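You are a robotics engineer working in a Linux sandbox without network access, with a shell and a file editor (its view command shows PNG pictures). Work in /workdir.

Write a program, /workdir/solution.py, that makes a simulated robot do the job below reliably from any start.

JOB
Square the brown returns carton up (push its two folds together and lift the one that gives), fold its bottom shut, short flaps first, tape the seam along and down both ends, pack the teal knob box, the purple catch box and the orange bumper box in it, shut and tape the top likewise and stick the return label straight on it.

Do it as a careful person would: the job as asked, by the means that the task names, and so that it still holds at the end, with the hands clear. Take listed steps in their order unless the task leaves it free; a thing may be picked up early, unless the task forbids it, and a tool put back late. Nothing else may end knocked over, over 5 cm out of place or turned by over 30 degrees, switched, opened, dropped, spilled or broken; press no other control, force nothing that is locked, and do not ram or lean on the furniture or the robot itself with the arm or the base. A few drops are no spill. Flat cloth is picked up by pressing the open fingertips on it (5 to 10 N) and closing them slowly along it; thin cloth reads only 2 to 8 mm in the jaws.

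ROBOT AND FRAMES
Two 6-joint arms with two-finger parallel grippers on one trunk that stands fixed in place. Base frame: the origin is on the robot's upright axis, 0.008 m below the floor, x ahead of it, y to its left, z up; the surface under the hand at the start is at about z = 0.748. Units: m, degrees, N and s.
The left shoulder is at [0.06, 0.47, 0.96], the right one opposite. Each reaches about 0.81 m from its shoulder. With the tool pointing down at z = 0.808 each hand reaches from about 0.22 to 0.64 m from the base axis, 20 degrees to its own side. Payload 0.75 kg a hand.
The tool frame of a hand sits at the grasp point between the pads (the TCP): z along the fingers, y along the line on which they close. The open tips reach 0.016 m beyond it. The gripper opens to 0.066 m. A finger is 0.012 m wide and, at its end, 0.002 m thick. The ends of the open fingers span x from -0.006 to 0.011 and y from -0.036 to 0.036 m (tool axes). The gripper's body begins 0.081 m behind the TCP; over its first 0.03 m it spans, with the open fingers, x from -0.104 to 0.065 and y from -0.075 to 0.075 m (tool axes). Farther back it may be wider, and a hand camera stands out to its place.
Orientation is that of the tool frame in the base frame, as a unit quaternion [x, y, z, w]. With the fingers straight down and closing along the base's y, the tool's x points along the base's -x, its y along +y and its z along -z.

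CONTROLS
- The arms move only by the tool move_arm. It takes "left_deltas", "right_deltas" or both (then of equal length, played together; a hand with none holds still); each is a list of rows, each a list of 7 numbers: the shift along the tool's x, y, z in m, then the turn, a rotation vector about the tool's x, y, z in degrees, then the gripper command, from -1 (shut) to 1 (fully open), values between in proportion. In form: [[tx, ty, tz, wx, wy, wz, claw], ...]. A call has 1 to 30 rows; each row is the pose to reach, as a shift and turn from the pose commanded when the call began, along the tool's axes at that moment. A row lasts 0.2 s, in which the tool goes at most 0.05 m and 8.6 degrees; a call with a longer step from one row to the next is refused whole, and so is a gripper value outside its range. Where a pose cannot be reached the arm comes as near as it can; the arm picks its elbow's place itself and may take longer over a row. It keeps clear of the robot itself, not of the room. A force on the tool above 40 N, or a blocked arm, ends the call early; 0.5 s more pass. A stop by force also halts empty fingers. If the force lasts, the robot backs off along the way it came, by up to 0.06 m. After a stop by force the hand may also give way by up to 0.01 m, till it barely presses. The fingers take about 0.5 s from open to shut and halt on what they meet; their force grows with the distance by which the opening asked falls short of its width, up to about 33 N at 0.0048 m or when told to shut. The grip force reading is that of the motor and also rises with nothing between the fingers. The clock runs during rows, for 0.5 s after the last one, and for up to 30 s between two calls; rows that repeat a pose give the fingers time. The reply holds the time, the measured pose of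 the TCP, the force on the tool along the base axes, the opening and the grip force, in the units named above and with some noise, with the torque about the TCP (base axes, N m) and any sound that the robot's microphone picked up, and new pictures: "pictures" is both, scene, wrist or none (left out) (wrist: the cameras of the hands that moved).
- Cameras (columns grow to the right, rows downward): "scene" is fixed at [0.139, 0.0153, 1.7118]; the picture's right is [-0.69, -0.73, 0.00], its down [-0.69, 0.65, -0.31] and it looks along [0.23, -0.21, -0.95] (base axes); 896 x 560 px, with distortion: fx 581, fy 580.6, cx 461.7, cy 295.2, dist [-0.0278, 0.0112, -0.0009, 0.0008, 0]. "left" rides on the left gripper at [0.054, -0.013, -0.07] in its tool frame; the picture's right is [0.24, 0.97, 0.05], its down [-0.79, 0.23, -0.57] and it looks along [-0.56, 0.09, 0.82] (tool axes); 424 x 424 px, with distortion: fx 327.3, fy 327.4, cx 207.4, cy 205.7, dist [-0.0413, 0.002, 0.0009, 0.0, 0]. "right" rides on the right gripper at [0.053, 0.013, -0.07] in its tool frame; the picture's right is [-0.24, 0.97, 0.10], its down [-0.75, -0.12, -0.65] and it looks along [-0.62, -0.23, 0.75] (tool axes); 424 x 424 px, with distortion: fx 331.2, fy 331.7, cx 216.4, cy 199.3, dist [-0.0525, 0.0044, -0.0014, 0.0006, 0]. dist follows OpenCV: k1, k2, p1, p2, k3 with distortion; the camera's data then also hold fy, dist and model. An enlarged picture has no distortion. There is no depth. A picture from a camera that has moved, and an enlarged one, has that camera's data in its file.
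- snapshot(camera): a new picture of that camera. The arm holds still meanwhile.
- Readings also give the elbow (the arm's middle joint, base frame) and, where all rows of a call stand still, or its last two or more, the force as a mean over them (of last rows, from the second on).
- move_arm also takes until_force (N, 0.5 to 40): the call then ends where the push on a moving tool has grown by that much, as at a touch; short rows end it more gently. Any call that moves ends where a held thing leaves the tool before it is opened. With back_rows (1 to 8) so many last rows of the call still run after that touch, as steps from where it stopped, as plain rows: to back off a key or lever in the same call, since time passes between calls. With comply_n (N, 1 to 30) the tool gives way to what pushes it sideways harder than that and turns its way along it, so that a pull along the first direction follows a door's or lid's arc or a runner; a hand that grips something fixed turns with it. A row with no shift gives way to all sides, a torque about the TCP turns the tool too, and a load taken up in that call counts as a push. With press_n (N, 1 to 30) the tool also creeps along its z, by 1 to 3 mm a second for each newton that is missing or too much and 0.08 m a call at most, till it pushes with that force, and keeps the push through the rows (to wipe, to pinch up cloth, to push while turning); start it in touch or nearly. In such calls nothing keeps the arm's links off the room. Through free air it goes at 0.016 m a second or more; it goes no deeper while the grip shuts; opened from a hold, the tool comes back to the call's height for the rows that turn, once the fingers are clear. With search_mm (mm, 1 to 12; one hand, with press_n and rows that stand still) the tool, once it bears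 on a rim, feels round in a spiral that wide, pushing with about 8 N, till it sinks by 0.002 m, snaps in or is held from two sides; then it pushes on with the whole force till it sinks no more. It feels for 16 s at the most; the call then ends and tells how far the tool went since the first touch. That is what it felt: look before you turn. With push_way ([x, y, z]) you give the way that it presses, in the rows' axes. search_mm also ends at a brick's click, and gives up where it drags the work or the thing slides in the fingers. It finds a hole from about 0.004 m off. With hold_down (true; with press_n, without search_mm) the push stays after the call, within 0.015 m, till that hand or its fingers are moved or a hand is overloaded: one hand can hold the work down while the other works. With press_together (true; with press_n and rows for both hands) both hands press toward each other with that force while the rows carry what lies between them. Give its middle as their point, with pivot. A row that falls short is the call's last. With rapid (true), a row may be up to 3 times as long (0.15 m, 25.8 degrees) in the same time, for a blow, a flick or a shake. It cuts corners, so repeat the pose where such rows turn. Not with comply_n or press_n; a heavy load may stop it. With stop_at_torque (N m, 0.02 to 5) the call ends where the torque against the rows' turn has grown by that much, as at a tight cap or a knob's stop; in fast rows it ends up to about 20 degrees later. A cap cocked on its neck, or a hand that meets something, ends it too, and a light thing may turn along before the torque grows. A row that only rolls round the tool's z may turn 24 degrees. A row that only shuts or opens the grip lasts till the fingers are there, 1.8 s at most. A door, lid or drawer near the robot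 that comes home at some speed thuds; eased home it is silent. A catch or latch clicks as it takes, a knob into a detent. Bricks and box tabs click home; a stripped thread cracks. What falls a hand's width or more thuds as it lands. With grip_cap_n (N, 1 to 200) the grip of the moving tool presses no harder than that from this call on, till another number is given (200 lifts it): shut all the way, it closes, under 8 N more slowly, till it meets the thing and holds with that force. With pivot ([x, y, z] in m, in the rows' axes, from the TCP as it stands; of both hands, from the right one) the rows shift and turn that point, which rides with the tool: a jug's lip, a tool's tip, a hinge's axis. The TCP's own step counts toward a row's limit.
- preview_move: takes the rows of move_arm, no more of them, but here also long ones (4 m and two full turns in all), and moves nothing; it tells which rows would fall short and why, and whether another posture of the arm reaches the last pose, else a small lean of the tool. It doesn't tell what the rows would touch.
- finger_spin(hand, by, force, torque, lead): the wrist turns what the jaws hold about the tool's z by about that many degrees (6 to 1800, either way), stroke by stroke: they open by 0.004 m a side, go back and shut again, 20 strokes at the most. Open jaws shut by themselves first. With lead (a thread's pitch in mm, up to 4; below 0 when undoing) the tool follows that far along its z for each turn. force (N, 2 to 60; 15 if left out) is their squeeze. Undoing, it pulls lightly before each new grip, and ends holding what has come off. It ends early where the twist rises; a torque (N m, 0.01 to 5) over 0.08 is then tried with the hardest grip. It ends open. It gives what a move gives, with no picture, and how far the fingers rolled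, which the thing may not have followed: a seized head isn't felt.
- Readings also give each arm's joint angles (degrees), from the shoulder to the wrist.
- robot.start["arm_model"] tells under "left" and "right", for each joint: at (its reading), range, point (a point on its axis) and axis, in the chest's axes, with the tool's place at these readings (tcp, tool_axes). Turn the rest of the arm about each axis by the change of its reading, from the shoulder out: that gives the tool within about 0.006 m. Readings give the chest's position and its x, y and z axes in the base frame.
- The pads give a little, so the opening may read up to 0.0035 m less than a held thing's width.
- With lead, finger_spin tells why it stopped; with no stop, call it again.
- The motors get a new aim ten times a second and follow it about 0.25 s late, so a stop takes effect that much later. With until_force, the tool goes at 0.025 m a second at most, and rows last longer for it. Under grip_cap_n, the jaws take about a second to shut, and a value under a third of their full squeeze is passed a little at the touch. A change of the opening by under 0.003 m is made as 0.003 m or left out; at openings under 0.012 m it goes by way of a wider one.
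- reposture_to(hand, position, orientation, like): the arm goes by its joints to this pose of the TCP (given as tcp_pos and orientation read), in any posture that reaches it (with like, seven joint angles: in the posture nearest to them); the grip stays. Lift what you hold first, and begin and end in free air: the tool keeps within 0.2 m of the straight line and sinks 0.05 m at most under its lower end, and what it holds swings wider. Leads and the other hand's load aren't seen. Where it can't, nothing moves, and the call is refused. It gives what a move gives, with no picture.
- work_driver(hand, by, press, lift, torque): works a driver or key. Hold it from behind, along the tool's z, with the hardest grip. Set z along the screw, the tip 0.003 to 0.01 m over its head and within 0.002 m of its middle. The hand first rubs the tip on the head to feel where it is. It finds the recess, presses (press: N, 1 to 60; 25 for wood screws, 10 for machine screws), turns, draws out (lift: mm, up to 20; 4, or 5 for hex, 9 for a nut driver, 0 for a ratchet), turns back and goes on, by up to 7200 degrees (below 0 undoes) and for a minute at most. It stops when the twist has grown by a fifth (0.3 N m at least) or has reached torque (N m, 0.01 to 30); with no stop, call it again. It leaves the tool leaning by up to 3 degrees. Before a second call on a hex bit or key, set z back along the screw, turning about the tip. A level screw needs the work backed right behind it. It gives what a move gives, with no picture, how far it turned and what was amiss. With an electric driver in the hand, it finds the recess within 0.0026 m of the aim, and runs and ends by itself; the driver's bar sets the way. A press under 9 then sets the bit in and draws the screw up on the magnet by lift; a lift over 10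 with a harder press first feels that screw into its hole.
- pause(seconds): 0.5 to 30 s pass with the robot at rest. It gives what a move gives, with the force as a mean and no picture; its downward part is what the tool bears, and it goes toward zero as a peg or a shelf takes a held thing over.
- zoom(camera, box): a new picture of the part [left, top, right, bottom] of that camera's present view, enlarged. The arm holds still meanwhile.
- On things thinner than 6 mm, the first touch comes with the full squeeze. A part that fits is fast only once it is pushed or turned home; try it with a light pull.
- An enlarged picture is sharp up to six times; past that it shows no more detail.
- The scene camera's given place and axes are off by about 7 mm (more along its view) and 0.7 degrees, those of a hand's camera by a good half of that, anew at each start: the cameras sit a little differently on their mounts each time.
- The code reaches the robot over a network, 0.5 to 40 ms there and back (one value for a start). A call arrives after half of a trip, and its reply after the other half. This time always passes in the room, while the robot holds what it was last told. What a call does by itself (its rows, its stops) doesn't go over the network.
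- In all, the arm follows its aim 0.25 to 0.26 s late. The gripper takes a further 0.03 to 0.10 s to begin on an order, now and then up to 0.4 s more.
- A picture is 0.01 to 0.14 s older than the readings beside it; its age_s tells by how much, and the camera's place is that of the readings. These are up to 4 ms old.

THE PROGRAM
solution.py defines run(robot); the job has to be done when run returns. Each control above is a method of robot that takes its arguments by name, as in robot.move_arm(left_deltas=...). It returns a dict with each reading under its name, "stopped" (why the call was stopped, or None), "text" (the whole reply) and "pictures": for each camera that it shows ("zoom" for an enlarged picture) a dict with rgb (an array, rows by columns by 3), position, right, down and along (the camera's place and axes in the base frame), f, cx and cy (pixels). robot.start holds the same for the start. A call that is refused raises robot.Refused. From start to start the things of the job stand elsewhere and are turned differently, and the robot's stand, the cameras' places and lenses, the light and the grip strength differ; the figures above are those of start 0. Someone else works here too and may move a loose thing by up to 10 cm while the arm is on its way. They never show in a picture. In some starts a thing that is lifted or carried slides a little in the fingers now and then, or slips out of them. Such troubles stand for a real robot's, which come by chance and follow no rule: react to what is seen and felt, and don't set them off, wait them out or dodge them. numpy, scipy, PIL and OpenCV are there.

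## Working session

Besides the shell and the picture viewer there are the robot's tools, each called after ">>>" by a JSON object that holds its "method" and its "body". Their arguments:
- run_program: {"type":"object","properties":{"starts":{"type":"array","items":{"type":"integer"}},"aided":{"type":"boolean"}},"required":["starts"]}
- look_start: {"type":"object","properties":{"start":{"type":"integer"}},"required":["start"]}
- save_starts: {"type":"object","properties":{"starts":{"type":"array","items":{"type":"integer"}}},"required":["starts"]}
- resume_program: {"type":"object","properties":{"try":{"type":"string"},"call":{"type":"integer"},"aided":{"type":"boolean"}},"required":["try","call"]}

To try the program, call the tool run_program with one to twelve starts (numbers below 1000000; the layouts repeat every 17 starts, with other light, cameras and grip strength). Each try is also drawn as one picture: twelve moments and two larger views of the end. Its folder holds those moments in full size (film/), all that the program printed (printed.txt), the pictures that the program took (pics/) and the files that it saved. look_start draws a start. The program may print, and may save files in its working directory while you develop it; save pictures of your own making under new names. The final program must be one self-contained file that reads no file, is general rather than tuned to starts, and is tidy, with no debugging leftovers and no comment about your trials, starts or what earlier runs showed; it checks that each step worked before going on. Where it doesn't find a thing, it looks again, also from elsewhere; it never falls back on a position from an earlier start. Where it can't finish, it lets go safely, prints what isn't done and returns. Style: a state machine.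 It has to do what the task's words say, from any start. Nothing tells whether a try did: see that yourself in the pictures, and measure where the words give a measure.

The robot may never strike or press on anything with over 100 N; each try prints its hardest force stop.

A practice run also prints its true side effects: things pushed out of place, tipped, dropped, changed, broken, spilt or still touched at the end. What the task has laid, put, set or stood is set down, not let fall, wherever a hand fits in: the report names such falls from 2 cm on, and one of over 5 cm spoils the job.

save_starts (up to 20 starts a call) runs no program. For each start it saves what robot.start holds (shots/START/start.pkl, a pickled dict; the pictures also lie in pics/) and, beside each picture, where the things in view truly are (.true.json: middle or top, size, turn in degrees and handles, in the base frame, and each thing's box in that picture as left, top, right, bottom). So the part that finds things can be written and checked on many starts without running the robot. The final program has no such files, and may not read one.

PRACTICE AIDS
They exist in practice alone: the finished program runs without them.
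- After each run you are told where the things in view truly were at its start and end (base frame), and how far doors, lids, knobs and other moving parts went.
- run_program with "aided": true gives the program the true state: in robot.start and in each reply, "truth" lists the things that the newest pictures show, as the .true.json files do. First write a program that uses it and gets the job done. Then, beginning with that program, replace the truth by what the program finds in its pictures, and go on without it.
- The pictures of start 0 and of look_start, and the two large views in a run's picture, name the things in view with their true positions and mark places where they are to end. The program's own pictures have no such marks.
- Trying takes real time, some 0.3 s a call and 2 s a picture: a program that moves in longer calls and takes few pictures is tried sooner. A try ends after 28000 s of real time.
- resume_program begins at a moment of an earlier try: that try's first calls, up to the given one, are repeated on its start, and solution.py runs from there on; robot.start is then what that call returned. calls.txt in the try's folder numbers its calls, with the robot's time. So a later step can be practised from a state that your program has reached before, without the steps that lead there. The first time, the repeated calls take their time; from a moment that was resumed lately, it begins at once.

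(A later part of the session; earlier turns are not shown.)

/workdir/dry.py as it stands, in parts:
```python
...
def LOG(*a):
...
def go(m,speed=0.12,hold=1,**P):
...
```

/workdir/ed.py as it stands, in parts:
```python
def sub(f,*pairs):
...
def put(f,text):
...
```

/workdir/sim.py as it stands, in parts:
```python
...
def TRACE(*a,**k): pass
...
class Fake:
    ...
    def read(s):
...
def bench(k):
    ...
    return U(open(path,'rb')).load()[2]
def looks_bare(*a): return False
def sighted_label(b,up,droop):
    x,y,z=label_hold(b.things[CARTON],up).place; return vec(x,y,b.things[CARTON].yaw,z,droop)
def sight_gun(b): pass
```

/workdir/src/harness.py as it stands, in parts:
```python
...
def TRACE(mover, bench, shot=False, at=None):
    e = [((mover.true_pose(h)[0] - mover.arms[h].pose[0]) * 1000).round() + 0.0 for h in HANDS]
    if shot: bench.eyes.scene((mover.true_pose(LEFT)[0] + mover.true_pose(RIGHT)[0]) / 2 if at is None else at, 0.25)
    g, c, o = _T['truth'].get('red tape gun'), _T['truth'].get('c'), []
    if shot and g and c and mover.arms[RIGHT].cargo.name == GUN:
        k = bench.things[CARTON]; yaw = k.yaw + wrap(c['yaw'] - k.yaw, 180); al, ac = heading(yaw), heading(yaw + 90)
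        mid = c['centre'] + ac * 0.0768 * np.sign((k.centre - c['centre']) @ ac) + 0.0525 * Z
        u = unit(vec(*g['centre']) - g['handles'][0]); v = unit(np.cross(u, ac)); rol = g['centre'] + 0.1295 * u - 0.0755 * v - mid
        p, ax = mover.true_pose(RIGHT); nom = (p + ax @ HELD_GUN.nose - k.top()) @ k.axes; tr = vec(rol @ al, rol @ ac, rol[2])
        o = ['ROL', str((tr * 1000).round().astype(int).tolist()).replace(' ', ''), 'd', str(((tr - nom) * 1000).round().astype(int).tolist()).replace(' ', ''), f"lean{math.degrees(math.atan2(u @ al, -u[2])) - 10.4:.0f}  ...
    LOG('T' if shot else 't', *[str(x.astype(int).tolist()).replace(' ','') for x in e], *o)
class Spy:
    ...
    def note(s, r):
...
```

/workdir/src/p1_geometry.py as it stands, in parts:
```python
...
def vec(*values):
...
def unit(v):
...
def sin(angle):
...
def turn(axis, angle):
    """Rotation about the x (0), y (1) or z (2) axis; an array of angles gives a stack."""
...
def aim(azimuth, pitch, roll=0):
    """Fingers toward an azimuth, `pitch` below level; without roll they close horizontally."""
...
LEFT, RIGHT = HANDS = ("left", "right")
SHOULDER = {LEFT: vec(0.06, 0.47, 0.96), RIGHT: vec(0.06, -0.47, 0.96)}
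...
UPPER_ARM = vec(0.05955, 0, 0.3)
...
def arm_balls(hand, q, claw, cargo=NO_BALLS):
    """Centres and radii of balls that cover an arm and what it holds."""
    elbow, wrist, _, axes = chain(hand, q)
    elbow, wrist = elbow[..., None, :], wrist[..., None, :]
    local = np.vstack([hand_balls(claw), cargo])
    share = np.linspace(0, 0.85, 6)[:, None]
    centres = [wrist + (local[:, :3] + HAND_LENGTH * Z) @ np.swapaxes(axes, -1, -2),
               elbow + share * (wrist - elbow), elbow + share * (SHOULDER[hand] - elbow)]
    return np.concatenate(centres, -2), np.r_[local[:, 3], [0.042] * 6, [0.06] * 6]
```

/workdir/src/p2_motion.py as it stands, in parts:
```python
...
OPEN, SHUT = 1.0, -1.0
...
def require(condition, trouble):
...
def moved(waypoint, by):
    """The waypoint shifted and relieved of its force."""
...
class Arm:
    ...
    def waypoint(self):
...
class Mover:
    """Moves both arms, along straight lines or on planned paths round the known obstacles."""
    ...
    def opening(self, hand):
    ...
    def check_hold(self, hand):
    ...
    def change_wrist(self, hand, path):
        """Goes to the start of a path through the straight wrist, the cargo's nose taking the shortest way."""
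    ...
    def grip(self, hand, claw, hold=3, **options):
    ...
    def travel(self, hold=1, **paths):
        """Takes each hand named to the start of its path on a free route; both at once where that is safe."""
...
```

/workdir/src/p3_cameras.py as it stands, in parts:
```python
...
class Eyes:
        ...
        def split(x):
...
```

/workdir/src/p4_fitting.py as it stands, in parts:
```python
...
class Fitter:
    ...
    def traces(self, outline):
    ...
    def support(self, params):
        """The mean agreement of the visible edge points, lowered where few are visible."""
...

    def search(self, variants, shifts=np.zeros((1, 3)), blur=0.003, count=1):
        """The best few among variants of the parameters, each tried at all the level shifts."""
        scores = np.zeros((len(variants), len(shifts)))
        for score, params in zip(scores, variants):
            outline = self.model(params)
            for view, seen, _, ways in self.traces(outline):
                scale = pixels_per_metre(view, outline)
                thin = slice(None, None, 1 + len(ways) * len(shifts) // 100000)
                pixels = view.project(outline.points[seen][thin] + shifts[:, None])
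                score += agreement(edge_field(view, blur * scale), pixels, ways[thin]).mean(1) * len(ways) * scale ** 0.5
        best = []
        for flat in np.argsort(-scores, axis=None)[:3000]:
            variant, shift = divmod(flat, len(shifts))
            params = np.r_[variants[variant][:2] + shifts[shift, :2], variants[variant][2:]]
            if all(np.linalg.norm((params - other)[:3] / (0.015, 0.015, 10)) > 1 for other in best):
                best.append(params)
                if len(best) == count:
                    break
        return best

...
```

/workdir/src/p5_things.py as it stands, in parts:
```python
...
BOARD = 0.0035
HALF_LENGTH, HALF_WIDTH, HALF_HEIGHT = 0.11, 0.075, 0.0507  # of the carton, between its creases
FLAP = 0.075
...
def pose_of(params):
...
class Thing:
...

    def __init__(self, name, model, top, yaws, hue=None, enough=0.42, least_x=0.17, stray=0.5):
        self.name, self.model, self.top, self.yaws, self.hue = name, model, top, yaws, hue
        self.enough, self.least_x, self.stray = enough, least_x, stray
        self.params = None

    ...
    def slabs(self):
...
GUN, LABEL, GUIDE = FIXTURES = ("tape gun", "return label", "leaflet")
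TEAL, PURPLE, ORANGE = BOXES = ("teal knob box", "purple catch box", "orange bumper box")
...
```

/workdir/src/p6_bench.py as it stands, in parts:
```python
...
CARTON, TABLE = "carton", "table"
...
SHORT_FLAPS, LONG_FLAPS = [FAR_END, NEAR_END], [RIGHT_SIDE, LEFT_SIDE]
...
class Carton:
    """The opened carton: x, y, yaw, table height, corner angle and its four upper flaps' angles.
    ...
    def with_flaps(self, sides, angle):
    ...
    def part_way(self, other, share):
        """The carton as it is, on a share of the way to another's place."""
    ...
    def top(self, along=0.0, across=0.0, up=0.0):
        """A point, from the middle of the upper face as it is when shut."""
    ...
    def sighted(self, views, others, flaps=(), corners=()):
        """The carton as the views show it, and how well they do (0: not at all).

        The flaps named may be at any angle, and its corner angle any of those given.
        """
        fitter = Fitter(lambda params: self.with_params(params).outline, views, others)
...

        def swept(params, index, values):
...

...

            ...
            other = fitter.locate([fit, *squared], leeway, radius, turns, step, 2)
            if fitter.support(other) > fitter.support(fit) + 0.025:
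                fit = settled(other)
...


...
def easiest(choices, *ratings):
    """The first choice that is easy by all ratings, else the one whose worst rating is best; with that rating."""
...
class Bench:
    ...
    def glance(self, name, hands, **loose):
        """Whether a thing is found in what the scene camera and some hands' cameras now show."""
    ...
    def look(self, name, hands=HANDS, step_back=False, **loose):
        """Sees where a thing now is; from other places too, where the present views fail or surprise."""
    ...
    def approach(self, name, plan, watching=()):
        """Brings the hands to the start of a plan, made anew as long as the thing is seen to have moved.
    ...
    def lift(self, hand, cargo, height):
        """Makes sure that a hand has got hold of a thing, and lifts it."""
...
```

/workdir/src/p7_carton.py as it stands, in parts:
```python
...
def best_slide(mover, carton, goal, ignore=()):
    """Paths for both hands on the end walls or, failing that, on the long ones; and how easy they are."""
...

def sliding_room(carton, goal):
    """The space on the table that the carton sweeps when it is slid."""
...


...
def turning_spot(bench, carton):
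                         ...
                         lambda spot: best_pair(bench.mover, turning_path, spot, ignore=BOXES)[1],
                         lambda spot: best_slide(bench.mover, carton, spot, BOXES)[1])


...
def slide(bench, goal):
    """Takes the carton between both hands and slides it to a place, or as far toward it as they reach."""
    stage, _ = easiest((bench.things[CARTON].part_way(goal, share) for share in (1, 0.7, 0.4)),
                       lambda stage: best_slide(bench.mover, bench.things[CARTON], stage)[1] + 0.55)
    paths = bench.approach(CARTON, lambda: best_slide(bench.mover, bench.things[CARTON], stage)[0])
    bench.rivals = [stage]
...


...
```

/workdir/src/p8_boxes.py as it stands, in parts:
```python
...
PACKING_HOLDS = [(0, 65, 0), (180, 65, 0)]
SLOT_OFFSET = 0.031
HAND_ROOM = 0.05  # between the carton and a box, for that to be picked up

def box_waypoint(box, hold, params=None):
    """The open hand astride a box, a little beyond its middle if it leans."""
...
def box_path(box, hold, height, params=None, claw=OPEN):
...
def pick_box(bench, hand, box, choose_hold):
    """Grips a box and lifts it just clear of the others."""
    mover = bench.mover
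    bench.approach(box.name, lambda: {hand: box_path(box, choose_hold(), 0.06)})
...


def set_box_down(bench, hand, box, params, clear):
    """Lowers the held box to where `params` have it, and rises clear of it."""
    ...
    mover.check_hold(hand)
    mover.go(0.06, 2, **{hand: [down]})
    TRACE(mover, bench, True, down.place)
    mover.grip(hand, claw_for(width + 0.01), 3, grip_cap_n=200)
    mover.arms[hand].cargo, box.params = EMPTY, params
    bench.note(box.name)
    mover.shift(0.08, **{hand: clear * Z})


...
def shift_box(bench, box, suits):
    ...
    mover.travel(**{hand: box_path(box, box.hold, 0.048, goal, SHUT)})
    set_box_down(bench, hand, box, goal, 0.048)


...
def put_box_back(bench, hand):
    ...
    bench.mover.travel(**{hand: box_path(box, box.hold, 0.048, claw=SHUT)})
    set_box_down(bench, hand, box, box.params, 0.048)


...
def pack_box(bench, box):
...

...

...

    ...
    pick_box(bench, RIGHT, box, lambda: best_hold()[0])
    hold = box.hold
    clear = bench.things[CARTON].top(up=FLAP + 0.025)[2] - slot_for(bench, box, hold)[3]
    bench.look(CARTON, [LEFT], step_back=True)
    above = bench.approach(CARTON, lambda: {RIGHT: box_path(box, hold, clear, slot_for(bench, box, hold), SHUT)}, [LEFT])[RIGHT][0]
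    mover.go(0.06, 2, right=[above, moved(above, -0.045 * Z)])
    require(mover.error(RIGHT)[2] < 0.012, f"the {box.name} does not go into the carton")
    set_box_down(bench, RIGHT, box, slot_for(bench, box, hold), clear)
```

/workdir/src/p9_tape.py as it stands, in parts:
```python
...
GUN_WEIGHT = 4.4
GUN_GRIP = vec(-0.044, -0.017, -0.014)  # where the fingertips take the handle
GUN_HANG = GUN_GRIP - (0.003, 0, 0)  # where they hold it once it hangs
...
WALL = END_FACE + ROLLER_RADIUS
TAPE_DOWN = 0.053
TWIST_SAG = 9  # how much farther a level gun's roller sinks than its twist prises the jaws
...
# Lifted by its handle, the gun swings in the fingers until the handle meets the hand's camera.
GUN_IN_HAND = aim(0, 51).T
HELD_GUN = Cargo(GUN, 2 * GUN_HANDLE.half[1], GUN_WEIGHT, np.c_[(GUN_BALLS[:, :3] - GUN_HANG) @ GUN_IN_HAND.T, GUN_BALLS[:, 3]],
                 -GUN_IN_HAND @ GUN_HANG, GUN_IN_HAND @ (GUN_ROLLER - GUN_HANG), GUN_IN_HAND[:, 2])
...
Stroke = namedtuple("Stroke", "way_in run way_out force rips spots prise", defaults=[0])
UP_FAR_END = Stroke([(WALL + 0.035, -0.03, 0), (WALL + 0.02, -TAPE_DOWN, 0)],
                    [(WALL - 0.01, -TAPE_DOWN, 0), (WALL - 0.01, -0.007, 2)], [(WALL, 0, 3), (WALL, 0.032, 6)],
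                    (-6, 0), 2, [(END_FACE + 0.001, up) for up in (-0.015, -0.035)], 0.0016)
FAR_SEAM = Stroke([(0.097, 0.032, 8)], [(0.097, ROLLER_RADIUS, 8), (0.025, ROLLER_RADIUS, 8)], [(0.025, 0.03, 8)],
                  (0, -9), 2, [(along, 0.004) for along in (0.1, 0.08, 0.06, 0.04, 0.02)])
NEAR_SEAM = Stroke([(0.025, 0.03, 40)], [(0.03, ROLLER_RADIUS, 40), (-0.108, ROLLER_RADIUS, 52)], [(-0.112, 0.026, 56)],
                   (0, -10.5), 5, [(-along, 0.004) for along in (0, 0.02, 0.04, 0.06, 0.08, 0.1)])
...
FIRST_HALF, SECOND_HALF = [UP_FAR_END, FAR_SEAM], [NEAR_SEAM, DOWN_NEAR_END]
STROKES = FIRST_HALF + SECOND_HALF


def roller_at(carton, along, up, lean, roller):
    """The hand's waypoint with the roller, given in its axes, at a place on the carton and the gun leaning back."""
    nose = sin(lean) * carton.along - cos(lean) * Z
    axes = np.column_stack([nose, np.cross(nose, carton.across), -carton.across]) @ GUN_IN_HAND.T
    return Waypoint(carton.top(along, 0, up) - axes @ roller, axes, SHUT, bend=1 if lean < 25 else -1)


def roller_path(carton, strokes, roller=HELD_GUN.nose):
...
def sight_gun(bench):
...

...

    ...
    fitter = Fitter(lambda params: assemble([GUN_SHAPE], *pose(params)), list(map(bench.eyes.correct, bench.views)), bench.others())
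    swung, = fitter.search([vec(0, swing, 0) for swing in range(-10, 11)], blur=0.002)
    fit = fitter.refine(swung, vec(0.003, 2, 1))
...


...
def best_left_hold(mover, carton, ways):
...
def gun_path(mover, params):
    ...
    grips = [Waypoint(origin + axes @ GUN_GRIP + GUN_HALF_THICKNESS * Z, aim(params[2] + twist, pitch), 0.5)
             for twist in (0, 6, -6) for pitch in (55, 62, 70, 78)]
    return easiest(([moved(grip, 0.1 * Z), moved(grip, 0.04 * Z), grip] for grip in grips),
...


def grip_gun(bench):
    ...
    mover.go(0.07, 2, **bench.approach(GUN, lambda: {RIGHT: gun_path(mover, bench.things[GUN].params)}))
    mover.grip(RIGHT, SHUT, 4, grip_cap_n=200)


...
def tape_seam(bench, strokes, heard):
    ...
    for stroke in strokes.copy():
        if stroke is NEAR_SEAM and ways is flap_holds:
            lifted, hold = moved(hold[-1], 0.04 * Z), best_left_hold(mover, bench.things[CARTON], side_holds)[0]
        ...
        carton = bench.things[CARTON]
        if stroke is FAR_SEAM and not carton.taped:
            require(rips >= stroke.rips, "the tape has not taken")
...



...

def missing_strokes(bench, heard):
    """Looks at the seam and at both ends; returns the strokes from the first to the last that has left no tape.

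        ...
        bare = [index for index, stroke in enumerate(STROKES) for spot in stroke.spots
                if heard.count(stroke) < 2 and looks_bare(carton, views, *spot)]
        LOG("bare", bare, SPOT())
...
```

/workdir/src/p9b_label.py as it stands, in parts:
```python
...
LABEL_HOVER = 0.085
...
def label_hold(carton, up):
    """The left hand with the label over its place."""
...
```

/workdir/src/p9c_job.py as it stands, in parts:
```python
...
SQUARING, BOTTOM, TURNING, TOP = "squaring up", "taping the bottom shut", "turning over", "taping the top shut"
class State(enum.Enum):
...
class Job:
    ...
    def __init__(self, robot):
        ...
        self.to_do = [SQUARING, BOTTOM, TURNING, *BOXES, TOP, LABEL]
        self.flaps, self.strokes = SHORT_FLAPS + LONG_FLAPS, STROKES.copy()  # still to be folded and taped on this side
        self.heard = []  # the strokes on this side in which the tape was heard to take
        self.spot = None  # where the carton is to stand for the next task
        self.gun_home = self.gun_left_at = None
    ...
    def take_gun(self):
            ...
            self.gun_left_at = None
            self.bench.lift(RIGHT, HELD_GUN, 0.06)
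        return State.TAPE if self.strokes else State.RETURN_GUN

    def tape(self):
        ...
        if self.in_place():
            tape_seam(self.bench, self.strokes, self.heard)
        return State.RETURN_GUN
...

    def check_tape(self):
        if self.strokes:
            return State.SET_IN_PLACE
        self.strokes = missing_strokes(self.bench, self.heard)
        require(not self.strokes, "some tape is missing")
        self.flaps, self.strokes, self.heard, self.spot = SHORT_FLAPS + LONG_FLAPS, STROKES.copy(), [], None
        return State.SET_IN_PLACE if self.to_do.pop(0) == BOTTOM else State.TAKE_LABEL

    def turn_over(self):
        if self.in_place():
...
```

```bash
cd /workdir && cat > _e.py <<'E'
from ed import *
sub('p9',"GUN_GRIP = vec(-0.044, -0.017, -0.014)  # where the fingertips take the handle","GUN_GRIP = vec(-0.044, -0.017, -0.024)  # of the fingertips: past the handle, where it has less play to twist",
"aim(0, 51).T","aim(0, 58).T","for pitch in (55, 62, 70, 78)]","for pitch in (62, 68, 74, 80)]",
"for swing in range(-10, 11)]","for swing in range(-24, 13)]",
"""[(WALL + 0.035, -0.03, 0), (WALL + 0.02, -TAPE_DOWN, 0)],
                    [(WALL - 0.01, -TAPE_DOWN, 0), (WALL - 0.01, -0.007, 2)], [(WALL, 0, 3), (WALL, 0.032, 6)],""",
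"""[(WALL + 0.035, -0.03, -3), (WALL + 0.02, -TAPE_DOWN, -3)],
                    [(WALL - 0.01, -TAPE_DOWN, -3), (WALL - 0.01, -0.005, -1)], [(WALL, 0, 2), (WALL, 0.032, 6)],""",
"""STROKES = FIRST_HALF + SECOND_HALF
""",'''STROKES = FIRST_HALF + SECOND_HALF


class Taping:
    """One side's strokes: those still to be made, and those made, by whether the tape was heard to take."""

    def __init__(self):
        self.to_do, self.taken, self.missed = STROKES.copy(), [], []
''',
"\n\n\n\n\ndef looks_bare","\n\n\ndef looks_bare",
"def missing_strokes(bench, heard):","def missing_strokes(bench, taping):","heard.count(stroke) < 2","taping.taken.count(stroke) < 2",
"mover.grip(RIGHT, SHUT, 4, grip_cap_n=200)\n",'''mover.grip(RIGHT, SHUT, 6, grip_cap_n=20)


def lift_gun(bench):
    """Lifts the gun in a grip that lets it swing onto its rest, then grips it with all force."""
    bench.lift(RIGHT, HELD_GUN, 0.09)
    bench.mover.grip(RIGHT, SHUT, grip_cap_n=200)
''')
put('p9','''
def roll(bench, stroke, taping):
    """Feels for the carton with the roller and runs it through a stroke, the harder the more often that has missed.

    Returns whether the tape was heard to take.
    """
    mover, carton, gun = bench.mover, bench.things[CARTON], bench.mover.arms[RIGHT].cargo
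    effort = 1 + 0.3 * min(taping.missed.count(stroke), 3)
    force = effort * (stroke.force[0] * carton.along + stroke.force[1] * Z)
    way_in, run, way_out = ([roller_at(carton, *station, gun.nose) for station in part] for part in stroke[:3])
    mover.sounds.clear()
    mover.go(0.06, right=way_in)
    off = -mover.error(RIGHT) * Z * bool(stroke.prise)
    mover.go(0.06, 0, right=[moved(run[0], off)])
    for _ in range(8):
        mover.go(0.04, right=[moved(run[0], off)._replace(force=force)])
        error, prised = mover.error(RIGHT), mover.opening(RIGHT) - gun.width
        _, aside, above = (error + off) @ carton.axes
        if stroke.prise:
            above -= TWIST_SAG * prised * sin(stroke.run[0][2])
            miss = 5 * (effort * stroke.prise - prised) * unit(force) - 0.7 * above * Z
        else:
            miss = (error[2] + 0.003) * Z
        LOG("  bear", vec(aside, above, prised * 10))
        require(abs(above) < 0.021, "the roller has missed its place on the carton")
        miss -= 0.6 * aside * carton.across
        off += miss
        if np.linalg.norm(miss) < 0.003 or off @ unit(force) > 0.027:
            break
    TRACE(mover, bench, True, carton.top())
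    mover.go(0.015, right=[moved(waypoint, off)._replace(force=force) for waypoint in run])
    TRACE(mover, bench, True, carton.top())
    mover.check_hold(RIGHT)
    mover.go(0.06, 0, right=way_out)
    LOG("rips", mover.sounds.count("rip"))
    taken = mover.sounds.count("rip") >= stroke.rips
    (taping.taken if taken else taping.missed).append(stroke)
    return taken
''')
put('p9','''
def tape_seam(bench, taping):
    """Makes the strokes that are still to be made, while the left hand holds the carton."""
    mover = bench.mover
    mover.travel(right=roller_path(bench.things[CARTON], taping.to_do[:1]))
    ways = flap_holds if taping.to_do[0] in FIRST_HALF else side_holds
    hold = bench.approach(CARTON, lambda: {LEFT: best_left_hold(mover, bench.things[CARTON], ways)[0]})[LEFT]
    sight_gun(bench)
    mover.go(0.05, 2, left=hold)
    require(mover.error(LEFT)[2] < 0.008, "the long flaps do not go down")
    bench.rivals = [bench.things[CARTON]]
    bench.note(CARTON, bench.things[CARTON].with_flaps(LONG_FLAPS, 90))
    bench.glance(CARTON, [LEFT])
    for stroke in taping.to_do.copy():
        if stroke is NEAR_SEAM and ways is flap_holds:
            lifted, hold = moved(hold[-1], 0.04 * Z), best_left_hold(mover, bench.things[CARTON], side_holds)[0]
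            mover.go(0.08, left=[lifted, *hold])
            mover.change_wrist(RIGHT, roller_path(bench.things[CARTON], SECOND_HALF, mover.arms[RIGHT].cargo.nose))
        taken = roll(bench, stroke, taping)
        if not taken:
            mover.go(0.06, 0, right=roller_path(bench.things[CARTON], [stroke])[:1])
            bench.glance(CARTON, [LEFT])
            taken = roll(bench, stroke, taping)
        carton = bench.things[CARTON]
        if stroke is FAR_SEAM and not carton.taped:
            require(taken, "the tape has not taken")
            bench.note(CARTON, Carton(carton.posture, carton.params, taped=True))
        taping.to_do.remove(stroke)
    mover.go(0.08, left=hold[::-1])
    bench.rivals = []
'''.replace("stroke is NEAR_SEAM","stroke == NEAR_SEAM").replace("stroke is FAR_SEAM","stroke == FAR_SEAM"))
sub('p9c',"""        self.flaps, self.strokes = SHORT_FLAPS + LONG_FLAPS, STROKES.copy()  # still to be folded and taped on this side
        self.heard = []  # the strokes on this side in which the tape was heard to take
""","""        self.flaps, self.taping = SHORT_FLAPS + LONG_FLAPS, Taping()  # still to be folded and taped on this side
""","self.bench.lift(RIGHT, HELD_GUN, 0.06)","lift_gun(self.bench)","State.TAPE if self.strokes else","State.TAPE if self.taping.to_do else",
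"tape_seam(self.bench, self.strokes, self.heard)","tape_seam(self.bench, self.taping)")
put('p9c','''
    def check_tape(self):
        if self.taping.to_do:
            return State.SET_IN_PLACE
        self.taping.to_do = missing_strokes(self.bench, self.taping)
        require(not self.taping.to_do, "some tape is missing")
        self.flaps, self.taping, self.spot = SHORT_FLAPS + LONG_FLAPS, Taping(), None
        return State.SET_IN_PLACE if self.to_do.pop(0) == BOTTOM else State.TAKE_LABEL
''')
sub('p5',"least_x=0.17, stray=0.5","least_x=0.17, stray=0.25")
# upper arm
sub('p1','''    share = np.linspace(0, 0.85, 6)[:, None]
''','''    knee = elbow - UPPER_ARM[0] * (turn(2, q[..., 0]) @ turn(1, q[..., 1]))[..., None, :, 0]
    share = np.linspace(0, 0.85, 6)[:, None]
''',"elbow + share * (SHOULDER[hand] - elbow)]","knee + share * (SHOULDER[hand] - knee)]","np.r_[local[:, 3], [0.042] * 6, [0.06] * 6]","np.r_[local[:, 3], [0.055, *[0.042] * 5] * 2]")
# fit margin
sub('p4','''    def search(self''','''    def doubt(self, params):
        """How much more support another fit may get by chance."""
        return 0.6 / math.sqrt(1 + sum(seen.sum() for _, seen, _, _ in self.traces(self.model(params))))

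    def search(self''')
sub('p6',"fitter.support(fit) + 0.025:","fitter.support(fit) + fitter.doubt(other):")
# slides
sub('p7','''def sliding_room(''','''def next_stage(mover, carton, goal, ignore=()):
    """The goal if one slide takes the carton there, else a place on the way; and how easy the slides are."""
    return easiest((carton.part_way(goal, share) for share in (1, 0.7, 0.4, 0.2)),
                   lambda stage: 3 * best_slide(mover, carton, stage, ignore)[1],
                   lambda stage: 3 * best_slide(mover, stage, goal, ignore)[1])


def sliding_room(''',"lambda spot: best_slide(bench.mover, carton, spot, BOXES)[1])","lambda spot: next_stage(bench.mover, carton, spot, BOXES)[1] / 2.5)",
'''    stage, _ = easiest((bench.things[CARTON].part_way(goal, share) for share in (1, 0.7, 0.4)),
                       lambda stage: best_slide(bench.mover, bench.things[CARTON], stage)[1] + 0.55)
''','''    stage, _ = next_stage(bench.mover, bench.things[CARTON], goal)
''')
# packing
sub('p8','''    mover.go(0.06, 2, **{hand: [down]})
    TRACE(mover, bench, True, down.place)
''','''    mover.go(0.06, 2, **{hand: [moved(down, 0.048 * Z), down]})
    TRACE(mover, bench, True, down.place)
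    require(mover.error(hand)[2] < 0.017, f"the {box.name} has come down on something")
''',"def set_box_down(bench, hand, box, params, clear):","def set_box_down(bench, hand, box, params):","**{hand: clear * Z})","**{hand: 0.048 * Z})",
"set_box_down(bench, hand, box, goal, 0.048)","set_box_down(bench, hand, box, goal)","set_box_down(bench, hand, box, box.params, 0.048)","set_box_down(bench, hand, box, box.params)",
'''    hold = box.hold
    clear = bench.things[CARTON].top(up=FLAP + 0.025)[2] - slot_for(bench, box, hold)[3]
    bench.look(CARTON, [LEFT], step_back=True)
    above = bench.approach(CARTON, lambda: {RIGHT: box_path(box, hold, clear, slot_for(bench, box, hold), SHUT)}, [LEFT])[RIGHT][0]
    mover.go(0.06, 2, right=[above, moved(above, -0.045 * Z)])
    require(mover.error(RIGHT)[2] < 0.012, f"the {box.name} does not go into the carton")
    set_box_down(bench, RIGHT, box, slot_for(bench, box, hold), clear)
''','''    bench.look(CARTON, [LEFT], step_back=True)
    way_in = bench.approach(CARTON, lambda: {RIGHT: entry_path(bench, box)}, [LEFT])[RIGHT]
    mover.go(0.06, 2, right=way_in[:2])
    require(mover.error(RIGHT)[2] < 0.012, f"the {box.name} does not go into the carton")
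    mover.go(0.06, right=way_in[2:])
    bench.glance(CARTON, [LEFT])
    set_box_down(bench, RIGHT, box, slot_for(bench, box, SLOTS[box.name]))
    mover.go(0.08, right=[waypoint._replace(claw=mover.arms[RIGHT].claw) for waypoint in way_in[::-1]])
''',"SLOT_OFFSET = 0.031\n","SLOTS = {TEAL: -0.031, PURPLE: 0.031, ORANGE: 0}  # along the carton\nBOX_LIFT = 0.048  # that takes a box clear of the others\n")
put('p8','''
def slot_for(bench, box, along):
    """The held box at a place along the carton: the first two lie across its floor, the third on top of them."""
    carton = bench.things[CARTON]
    floor = bench.table + 2 * BOARD + 0.003 + (box.name == ORANGE) * 2 * bench.things[TEAL].slabs[0].half[2]
    middle = carton.top(along, HALF_WIDTH - 0.009 - box.slabs[0].half[0])
    return vec(*middle[:2], carton.yaw + 90 - box.hold[0], floor, box.params[4])


def entry_path(bench, box):
    """The way of the held box down the carton's middle, where the hand passes between the flaps' edges."""
    carton, slot = bench.things[CARTON], slot_for(bench, box, 0)
    down = box_waypoint(box, box.hold, slot)._replace(claw=SHUT)
    to_rim = carton.top(up=FLAP) - pose_of(slot)[0]
    return [moved(down, to_rim + 0.025 * Z), moved(down, to_rim - 0.02 * Z), moved(down, (to_rim[2] - 0.05) * Z),
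            moved(down, BOX_LIFT * Z)]
''')
s=open('src/p8_boxes.py').read(); a,b=s.split("clear of the others\n",1); open('src/p8_boxes.py','w').write(a+"clear of the others\n"+b.replace("0.048","BOX_LIFT"))
sub('/workdir/src/harness.py',"w{mover.opening(RIGHT) * 1000:.1f}\"]","w{mover.opening(RIGHT) * 1000:.1f} g{mover.reading['right_grasp_force']:.0f}\"]")
open('sim.py','a').write("_op=Mover.opening; Mover.opening=lambda m,h: 0.0233 if m.arms[h].cargo.name==GUN else _op(m,h)\n")
E
./B DONE; cat dry.sh dry.py; ./dry.sh
```

```text
built
#!/bin/bash
cd /workdir; export OMP_NUM_THREADS=1 OPENBLAS_NUM_THREADS=1; L=${1:-LAYS}
python3 dry.py "$L[0::2]" > /tmp/o0 2>&1 & python3 dry.py "$L[1::2]" > /tmp/o1 2>&1; wait; cat /tmp/o0 /tmp/o1 | cut -c1-260
# dry.py k0 step [STOP]: kinematic dry run of the whole job
exec(open('/workdir/sim.py').read())
import traceback
S={}; W={}; IM=[]
def SPOT(*a): pass
def LOG(*a):
    if a[0]=='spot' and S.get(c:=sys._getframe(2).f_code.co_name)!=str(a): S[c]=str(a); print('    spot',sys._getframe(2).f_code.co_name[:4],a[1][:3],round(a[2],1))
    elif a[0]=='shift': print('    shift',a[1][:4],a[2][:3],round(a[3],1),a[4][0])
    elif a[0] in ('reach','pinch'): print('   ',*a)
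    elif a[0]=='drag' and a[1].any(): print('   ',*a)
def sighted_grip(b,g): return g
_go=Mover.go
def go(m,speed=0.12,hold=1,**P):
    for h,p in P.items():
        ig=(FLAT,TABLE,CARTON,'unknown')+{'TAKE_GUN':(GUN,),'RETURN_GUN':(GUN,),'TAKE_LABEL':(LABEL,),'PACK':BOXES,'MAKE_ROOM':BOXES,'SET_IN_PLACE':BOXES}.get(state.name,())
        e=m.ease(h,p,ig)
        if e<W.get(h,(0.25,))[0]: W[h]=(e,why(m,h,p,ig))
    _go(m,speed,hold,**P)
Mover.go=go
for k in (eval(sys.argv[1]) if len(sys.argv)>1 else LAYS):
    b=bench(k); job=Job.__new__(Job); job.__init__(Fake()); job.mover,job.bench=b.mover,b; r=b.mover.robot; state=State.MAKE_ROOM; print('LAYOUT',k); W.clear(); t0=time.time(); n=0; IM=[plot(b,title=f'{k}')]
    try:
        while state!=State.DONE:
            t=time.time(); new=getattr(job,state.name.lower())()
            r.warn+=[w[1] for w in W.values()]; W.clear()
            if r.warn or time.time()-t>15: print('   ',state.name,r.warn,round(time.time()-t)); r.warn=[]
            if state.name in('MAKE_ROOM','SET_IN_PLACE') and (not IM or (plot(b)[30:]!=IM[-1][30:]).mean()>0.01): IM.append(plot(b,title=f'{k} {state.name} {job.to_do[0]}'))
            state=new; n+=1; assert n<80
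    except Exception as e: print('    FAIL',state.name,r.warn,' < '.join(f.name+':'+str(f.lineno) for f in traceback.extract_tb(e.__traceback__)[:0:-1]),repr(e))
    IM.append(plot(b,title=f'{k} {state.name}'))
    IM=IM[:9]; IM+=[IM[0]*0+255]*(-len(IM)%3); cv2.imwrite(f'v/lay{k}.png',np.vstack([np.hstack([i[:,60:520] for i in IM[j:j+3]]) for j in range(0,len(IM),3)]))
    print('    robot s',round(r.t),'cpu',round(time.time()-t0))
LAYOUT 0
    spot work [  0.345  -0.2   -36.548] 0.6
    pinch 0.8540798081532408
    FAIL RETURN_GUN [] lay_gun:138 < return_gun:176 TypeError("'NoneType' object is not subscriptable")
    robot s 401 cpu 4
LAYOUT 2
    drag [ 0.   -0.03]
    spot work [  0.345  -0.165 -33.   ] 0.6
    pinch 0.5337867723348827
    FAIL RETURN_GUN [] lay_gun:138 < return_gun:176 TypeError("'NoneType' object is not subscriptable")
    robot s 414 cpu 4
LAYOUT 4
    drag [0.026 0.015]
    shift purp [ -0.      0.045 -30.   ] 0.7 left
    MAKE_ROOM ['l: q3 80 q6=-151@1 retur 3@1b7'] 3
    spot work [  0.345  -0.155 -32.138] 0.6
    pinch 0.726275625561037
    FAIL RETURN_GUN [] lay_gun:138 < return_gun:176 TypeError("'NoneType' object is not subscriptable")
    robot s 432 cpu 6
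LAYOUT 6
    drag [-0.03  -0.005]
    spot work [  0.33   -0.185 -33.452] 0.6
    pinch 0.8235137870782642
    FAIL RETURN_GUN [] lay_gun:138 < return_gun:176 TypeError("'NoneType' object is not subscriptable")
    robot s 403 cpu 4
LAYOUT 8
    drag [-0.032  0.038]
    shift teal [ -0.015   0.045 -60.   ] 0.7 left
    shift purp [-0.     0.015 30.   ] 0.7 left
    spot work [  0.345  -0.165 -33.   ] 0.6
    pinch 0.6605547738176677
    FAIL RETURN_GUN [] lay_gun:138 < return_gun:176 TypeError("'NoneType' object is not subscriptable")
    robot s 454 cpu 6
LAYOUT 10
    drag [-0.069 -0.012]
    shift teal [-0.015  0.03   0.   ] 0.7 left
    spot work [  0.435  -0.185 -42.765] 0.6
    pinch -3.97159118212004
    spot next [  0.435  -0.185 -80.   ] 0.6
    pinch 1
    FAIL RETURN_GUN [] lay_gun:138 < return_gun:176 TypeError("'NoneType' object is not subscriptable")
    robot s 455 cpu 14
LAYOUT 12
    shift teal [  0.105   0.105 -60.   ] 0.6 left
    shift purp [ 0.09  -0.045  0.   ] 0.6 right
    spot work [  0.36  -0.17 -35.  ] 0.6
    pinch 0.42986008389542246
    spot next [  0.36  -0.17 -50.  ] 0.6
    pinch 1
    FAIL RETURN_GUN [] lay_gun:138 < return_gun:176 TypeError("'NoneType' object is not subscriptable")
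    robot s 476 cpu 9
LAYOUT 14
    drag [-0.03  -0.005]
    shift teal [ 0.24 -0.09 30.  ] 0.7 right
    spot work [  0.345  -0.165 -33.   ] 0.6
    pinch 0.6176223913449069
    FAIL RETURN_GUN [] lay_gun:138 < return_gun:176 TypeError("'NoneType' object is not subscriptable")
    robot s 424 cpu 9
LAYOUT 16
    shift purp [-0.  0. 60.] 0.8 left
    spot work [  0.39   -0.17  -37.726] 0.6
    pinch 0.06776321332730006
    spot next [  0.39  -0.14 -50.  ] 0.6
    pinch 1
    FAIL RETURN_GUN [] lay_gun:138 < return_gun:176 TypeError("'NoneType' object is not subscriptable")
    robot s 435 cpu 6
LAYOUT 1
    shift oran [-0.09   0.075  0.   ] 0.6 right
    spot work [  0.39   -0.17  -37.726] 0.6
    pinch -0.3817686075128582
    spot next [  0.39   -0.215 -50.   ] 0.6
    pinch 1
    FAIL RETURN_GUN [] lay_gun:138 < return_gun:176 TypeError("'NoneType' object is not subscriptable")
    robot s 437 cpu 9
LAYOUT 3
    drag [-0.019  0.023]
    shift purp [  0.015   0.045 -60.   ] 0.6 left
    spot work [  0.345  -0.165 -33.   ] 0.6
    pinch 0.7254440095089004
    FAIL RETURN_GUN [] lay_gun:138 < return_gun:176 TypeError("'NoneType' object is not subscriptable")
    robot s 428 cpu 6
LAYOUT 5
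    drag [-0.049  0.009]
    shift teal [ -0.03   0.   -90.  ] 0.8 right
    spot work [  0.36  -0.17 -35.  ] 0.5
    pinch 0.5109708568937634
    shift teal [ 0.015 -0.39  60.   ] 0.6 right
    FAIL RETURN_GUN [] lay_gun:138 < return_gun:176 TypeError("'NoneType' object is not subscriptable")
    robot s 452 cpu 15
LAYOUT 7
    drag [-0.01   0.028]
    shift teal [-0.015  0.06   0.   ] 0.6 left
    shift purp [ 0.015  0.    30.   ] 1.0 left
    spot work [  0.42   -0.17  -40.194] 0.6
    pinch -0.41366878731729884
    spot next [  0.42   -0.125 -50.   ] 0.6
    pinch 1
    FAIL RETURN_GUN [] lay_gun:138 < return_gun:176 TypeError("'NoneType' object is not subscriptable")
    robot s 467 cpu 8
LAYOUT 9
    drag [-0.03  -0.005]
    shift teal [0.075 0.03  0.   ] 0.7 left
    spot work [  0.345  -0.165 -33.   ] 0.6
    pinch 0.5873867205716957
    FAIL RETURN_GUN [] lay_gun:138 < return_gun:176 TypeError("'NoneType' object is not subscriptable")
    robot s 423 cpu 6
LAYOUT 11
    drag [-0.043  0.025]
    shift purp [-0.015  0.03  60.   ] 0.4 left
    pinch 0.6672132881406204
    FAIL RETURN_GUN [] lay_gun:138 < return_gun:176 TypeError("'NoneType' object is not subscriptable")
    robot s 433 cpu 12
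LAYOUT 13
    shift purp [-0.     0.015 30.   ] 0.7 left
    shift oran [-0.015  0.015 30.   ] 0.5 left
    MAKE_ROOM ['l: q3 74 q2=48@1 retur -0@1b2'] 7
    spot work [  0.405  -0.17  -38.991] 0.6
    pinch -0.6281961309040002
    spot next [  0.405  -0.23  -50.   ] 0.6
    pinch 1
    FAIL RETURN_GUN [] lay_gun:138 < return_gun:176 TypeError("'NoneType' object is not subscriptable")
    robot s 457 cpu 16
LAYOUT 15
    drag [-0.015  0.003]
    shift teal [  0.225  -0.315 -90.   ] 0.7 right
    spot work [  0.36  -0.17 -35.  ] 0.6
    pinch 0.42351378707832305
    spot next [  0.39  -0.2  -50.  ] 0.4
    SET_IN_PLACE [] 24
    pinch 1
    FAIL RETURN_GUN [] lay_gun:138 < return_gun:176 TypeError("'NoneType' object is not subscriptable")
    robot s 454 cpu 33
```

```bash
cd /workdir && sed -i "s/r=b.mover.robot; state=State.MAKE_ROOM;/r=b.mover.robot; job.gun_home=job.gun_left_at=b.things[GUN].params; state=State.MAKE_ROOM;/" dry.py && cat > DRY <<'E'
#!/bin/bash
cd /workdir; ./dry.sh "$@" | grep -v "^    \(shift\|spot\|pinch\|drag\)" | tr -s ' \n' ' ' | sed 's/LAYOUT/\n/g; s/robot s//g'; echo
E
chmod +x DRY; ./DRY
```

```text
 0 FAIL STICK_LABEL [] stick_label:71 < stick_label:212 TypeError("sighted_label() missing 1 required positional argument: 'droop'")  951 cpu 12 
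 2 PACK ['l: q3 134 q3=139@0 shoul -4@0b18'] 9 FAIL STICK_LABEL [] stick_label:71 < stick_label:212 TypeError("sighted_label() missing 1 required positional argument: 'droop'")  992 cpu 27 
 4 MAKE_ROOM ['l: q3 80 q6=-151@1 retur 3@1b7'] 3 TAPE ['l: q3 71 q2=45@3 orang 4@3b0 WIND'] 1 FAIL STICK_LABEL [] stick_label:71 < stick_label:212 TypeError("sighted_label() missing 1 required positional argument: 'droop'")  1012 cpu 42 
 6 FAIL STICK_LABEL [] stick_label:71 < stick_label:212 TypeError("sighted_label() missing 1 required positional argument: 'droop'")  957 cpu 14 
 8 FAIL STICK_LABEL [] stick_label:71 < stick_label:212 TypeError("sighted_label() missing 1 required positional argument: 'droop'")  1033 cpu 30 
 10 FAIL STICK_LABEL [] stick_label:71 < stick_label:212 TypeError("sighted_label() missing 1 required positional argument: 'droop'")  1024 cpu 36 
 12 FAIL STICK_LABEL [] stick_label:71 < stick_label:212 TypeError("sighted_label() missing 1 required positional argument: 'droop'")  1037 cpu 18 
 14 PACK ['r: q3 49 q2=62@1 retur 32@1b3'] 8 FAIL STICK_LABEL [] stick_label:71 < stick_label:212 TypeError("sighted_label() missing 1 required positional argument: 'droop'")  1005 cpu 29 
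 16 PACK [] 25 FAIL STICK_LABEL [] stick_label:71 < stick_label:212 TypeError("sighted_label() missing 1 required positional argument: 'droop'")  1004 cpu 42 
 1 PACK [] 27 PACK [] 26 FAIL STICK_LABEL [] stick_label:71 < stick_label:212 TypeError("sighted_label() missing 1 required positional argument: 'droop'")  1029 cpu 70 
 3 FAIL STICK_LABEL [] stick_label:71 < stick_label:212 TypeError("sighted_label() missing 1 required positional argument: 'droop'")  1021 cpu 27 
 5 PACK ['l: q3 61 q2=54@1 retur -0@1b2'] 1 TAPE ['l: q3 61 q2=50@3 orang 2@3b0 WIND'] 1 FAIL STICK_LABEL [] stick_label:71 < stick_label:212 TypeError("sighted_label() missing 1 required positional argument: 'droop'")  984 cpu 23 
 7 FAIL STICK_LABEL [] stick_label:71 < stick_label:212 TypeError("sighted_label() missing 1 required positional argument: 'droop'")  1040 cpu 32 
 9 FAIL STICK_LABEL [] stick_label:71 < stick_label:212 TypeError("sighted_label() missing 1 required positional argument: 'droop'")  1003 cpu 24 
 11 FAIL STICK_LABEL [] stick_label:71 < stick_label:212 TypeError("sighted_label() missing 1 required positional argument: 'droop'")  1015 cpu 24 
 13 MAKE_ROOM ['l: q3 74 q2=48@1 retur -0@1b2'] 7 PACK [] 26 PACK [] 23 FAIL STICK_LABEL [] stick_label:71 < stick_label:212 TypeError("sighted_label() missing 1 required positional argument: 'droop'")  1025 cpu 71 
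 15 SET_IN_PLACE [] 24 PACK ['l: q3 61 q6=-169@0 shoul -0@1b3'] 2 TAPE ['l: q3 66 q2=51@3 orang 4@3b0 WIND'] 1 FAIL STICK_LABEL [] stick_label:71 < stick_label:212 TypeError("sighted_label() missing 1 required positional argument: 'droop'")  1024 cpu 51 
```

```bash
cd /workdir && python3 - <<'E'
s=open('sim.py').read()
s=s.replace("""def sighted_label(b,up,droop):
    x,y,z=label_hold(b.things[CARTON],up).place; return vec(x,y,b.things[CARTON].yaw,z,droop)""","""def sighted_label(b,up):
    x,y,z=label_hold(b.things[CARTON],up*LABEL_HOVER).place; return vec(x,y,b.things[CARTON].yaw,z,0,0)""")
open('sim.py','w').write(s)
E
./DRY "[0,6]"
./B DONE
```

```text
 0  1006 cpu 13 
 6  1011 cpu 14 
built
```

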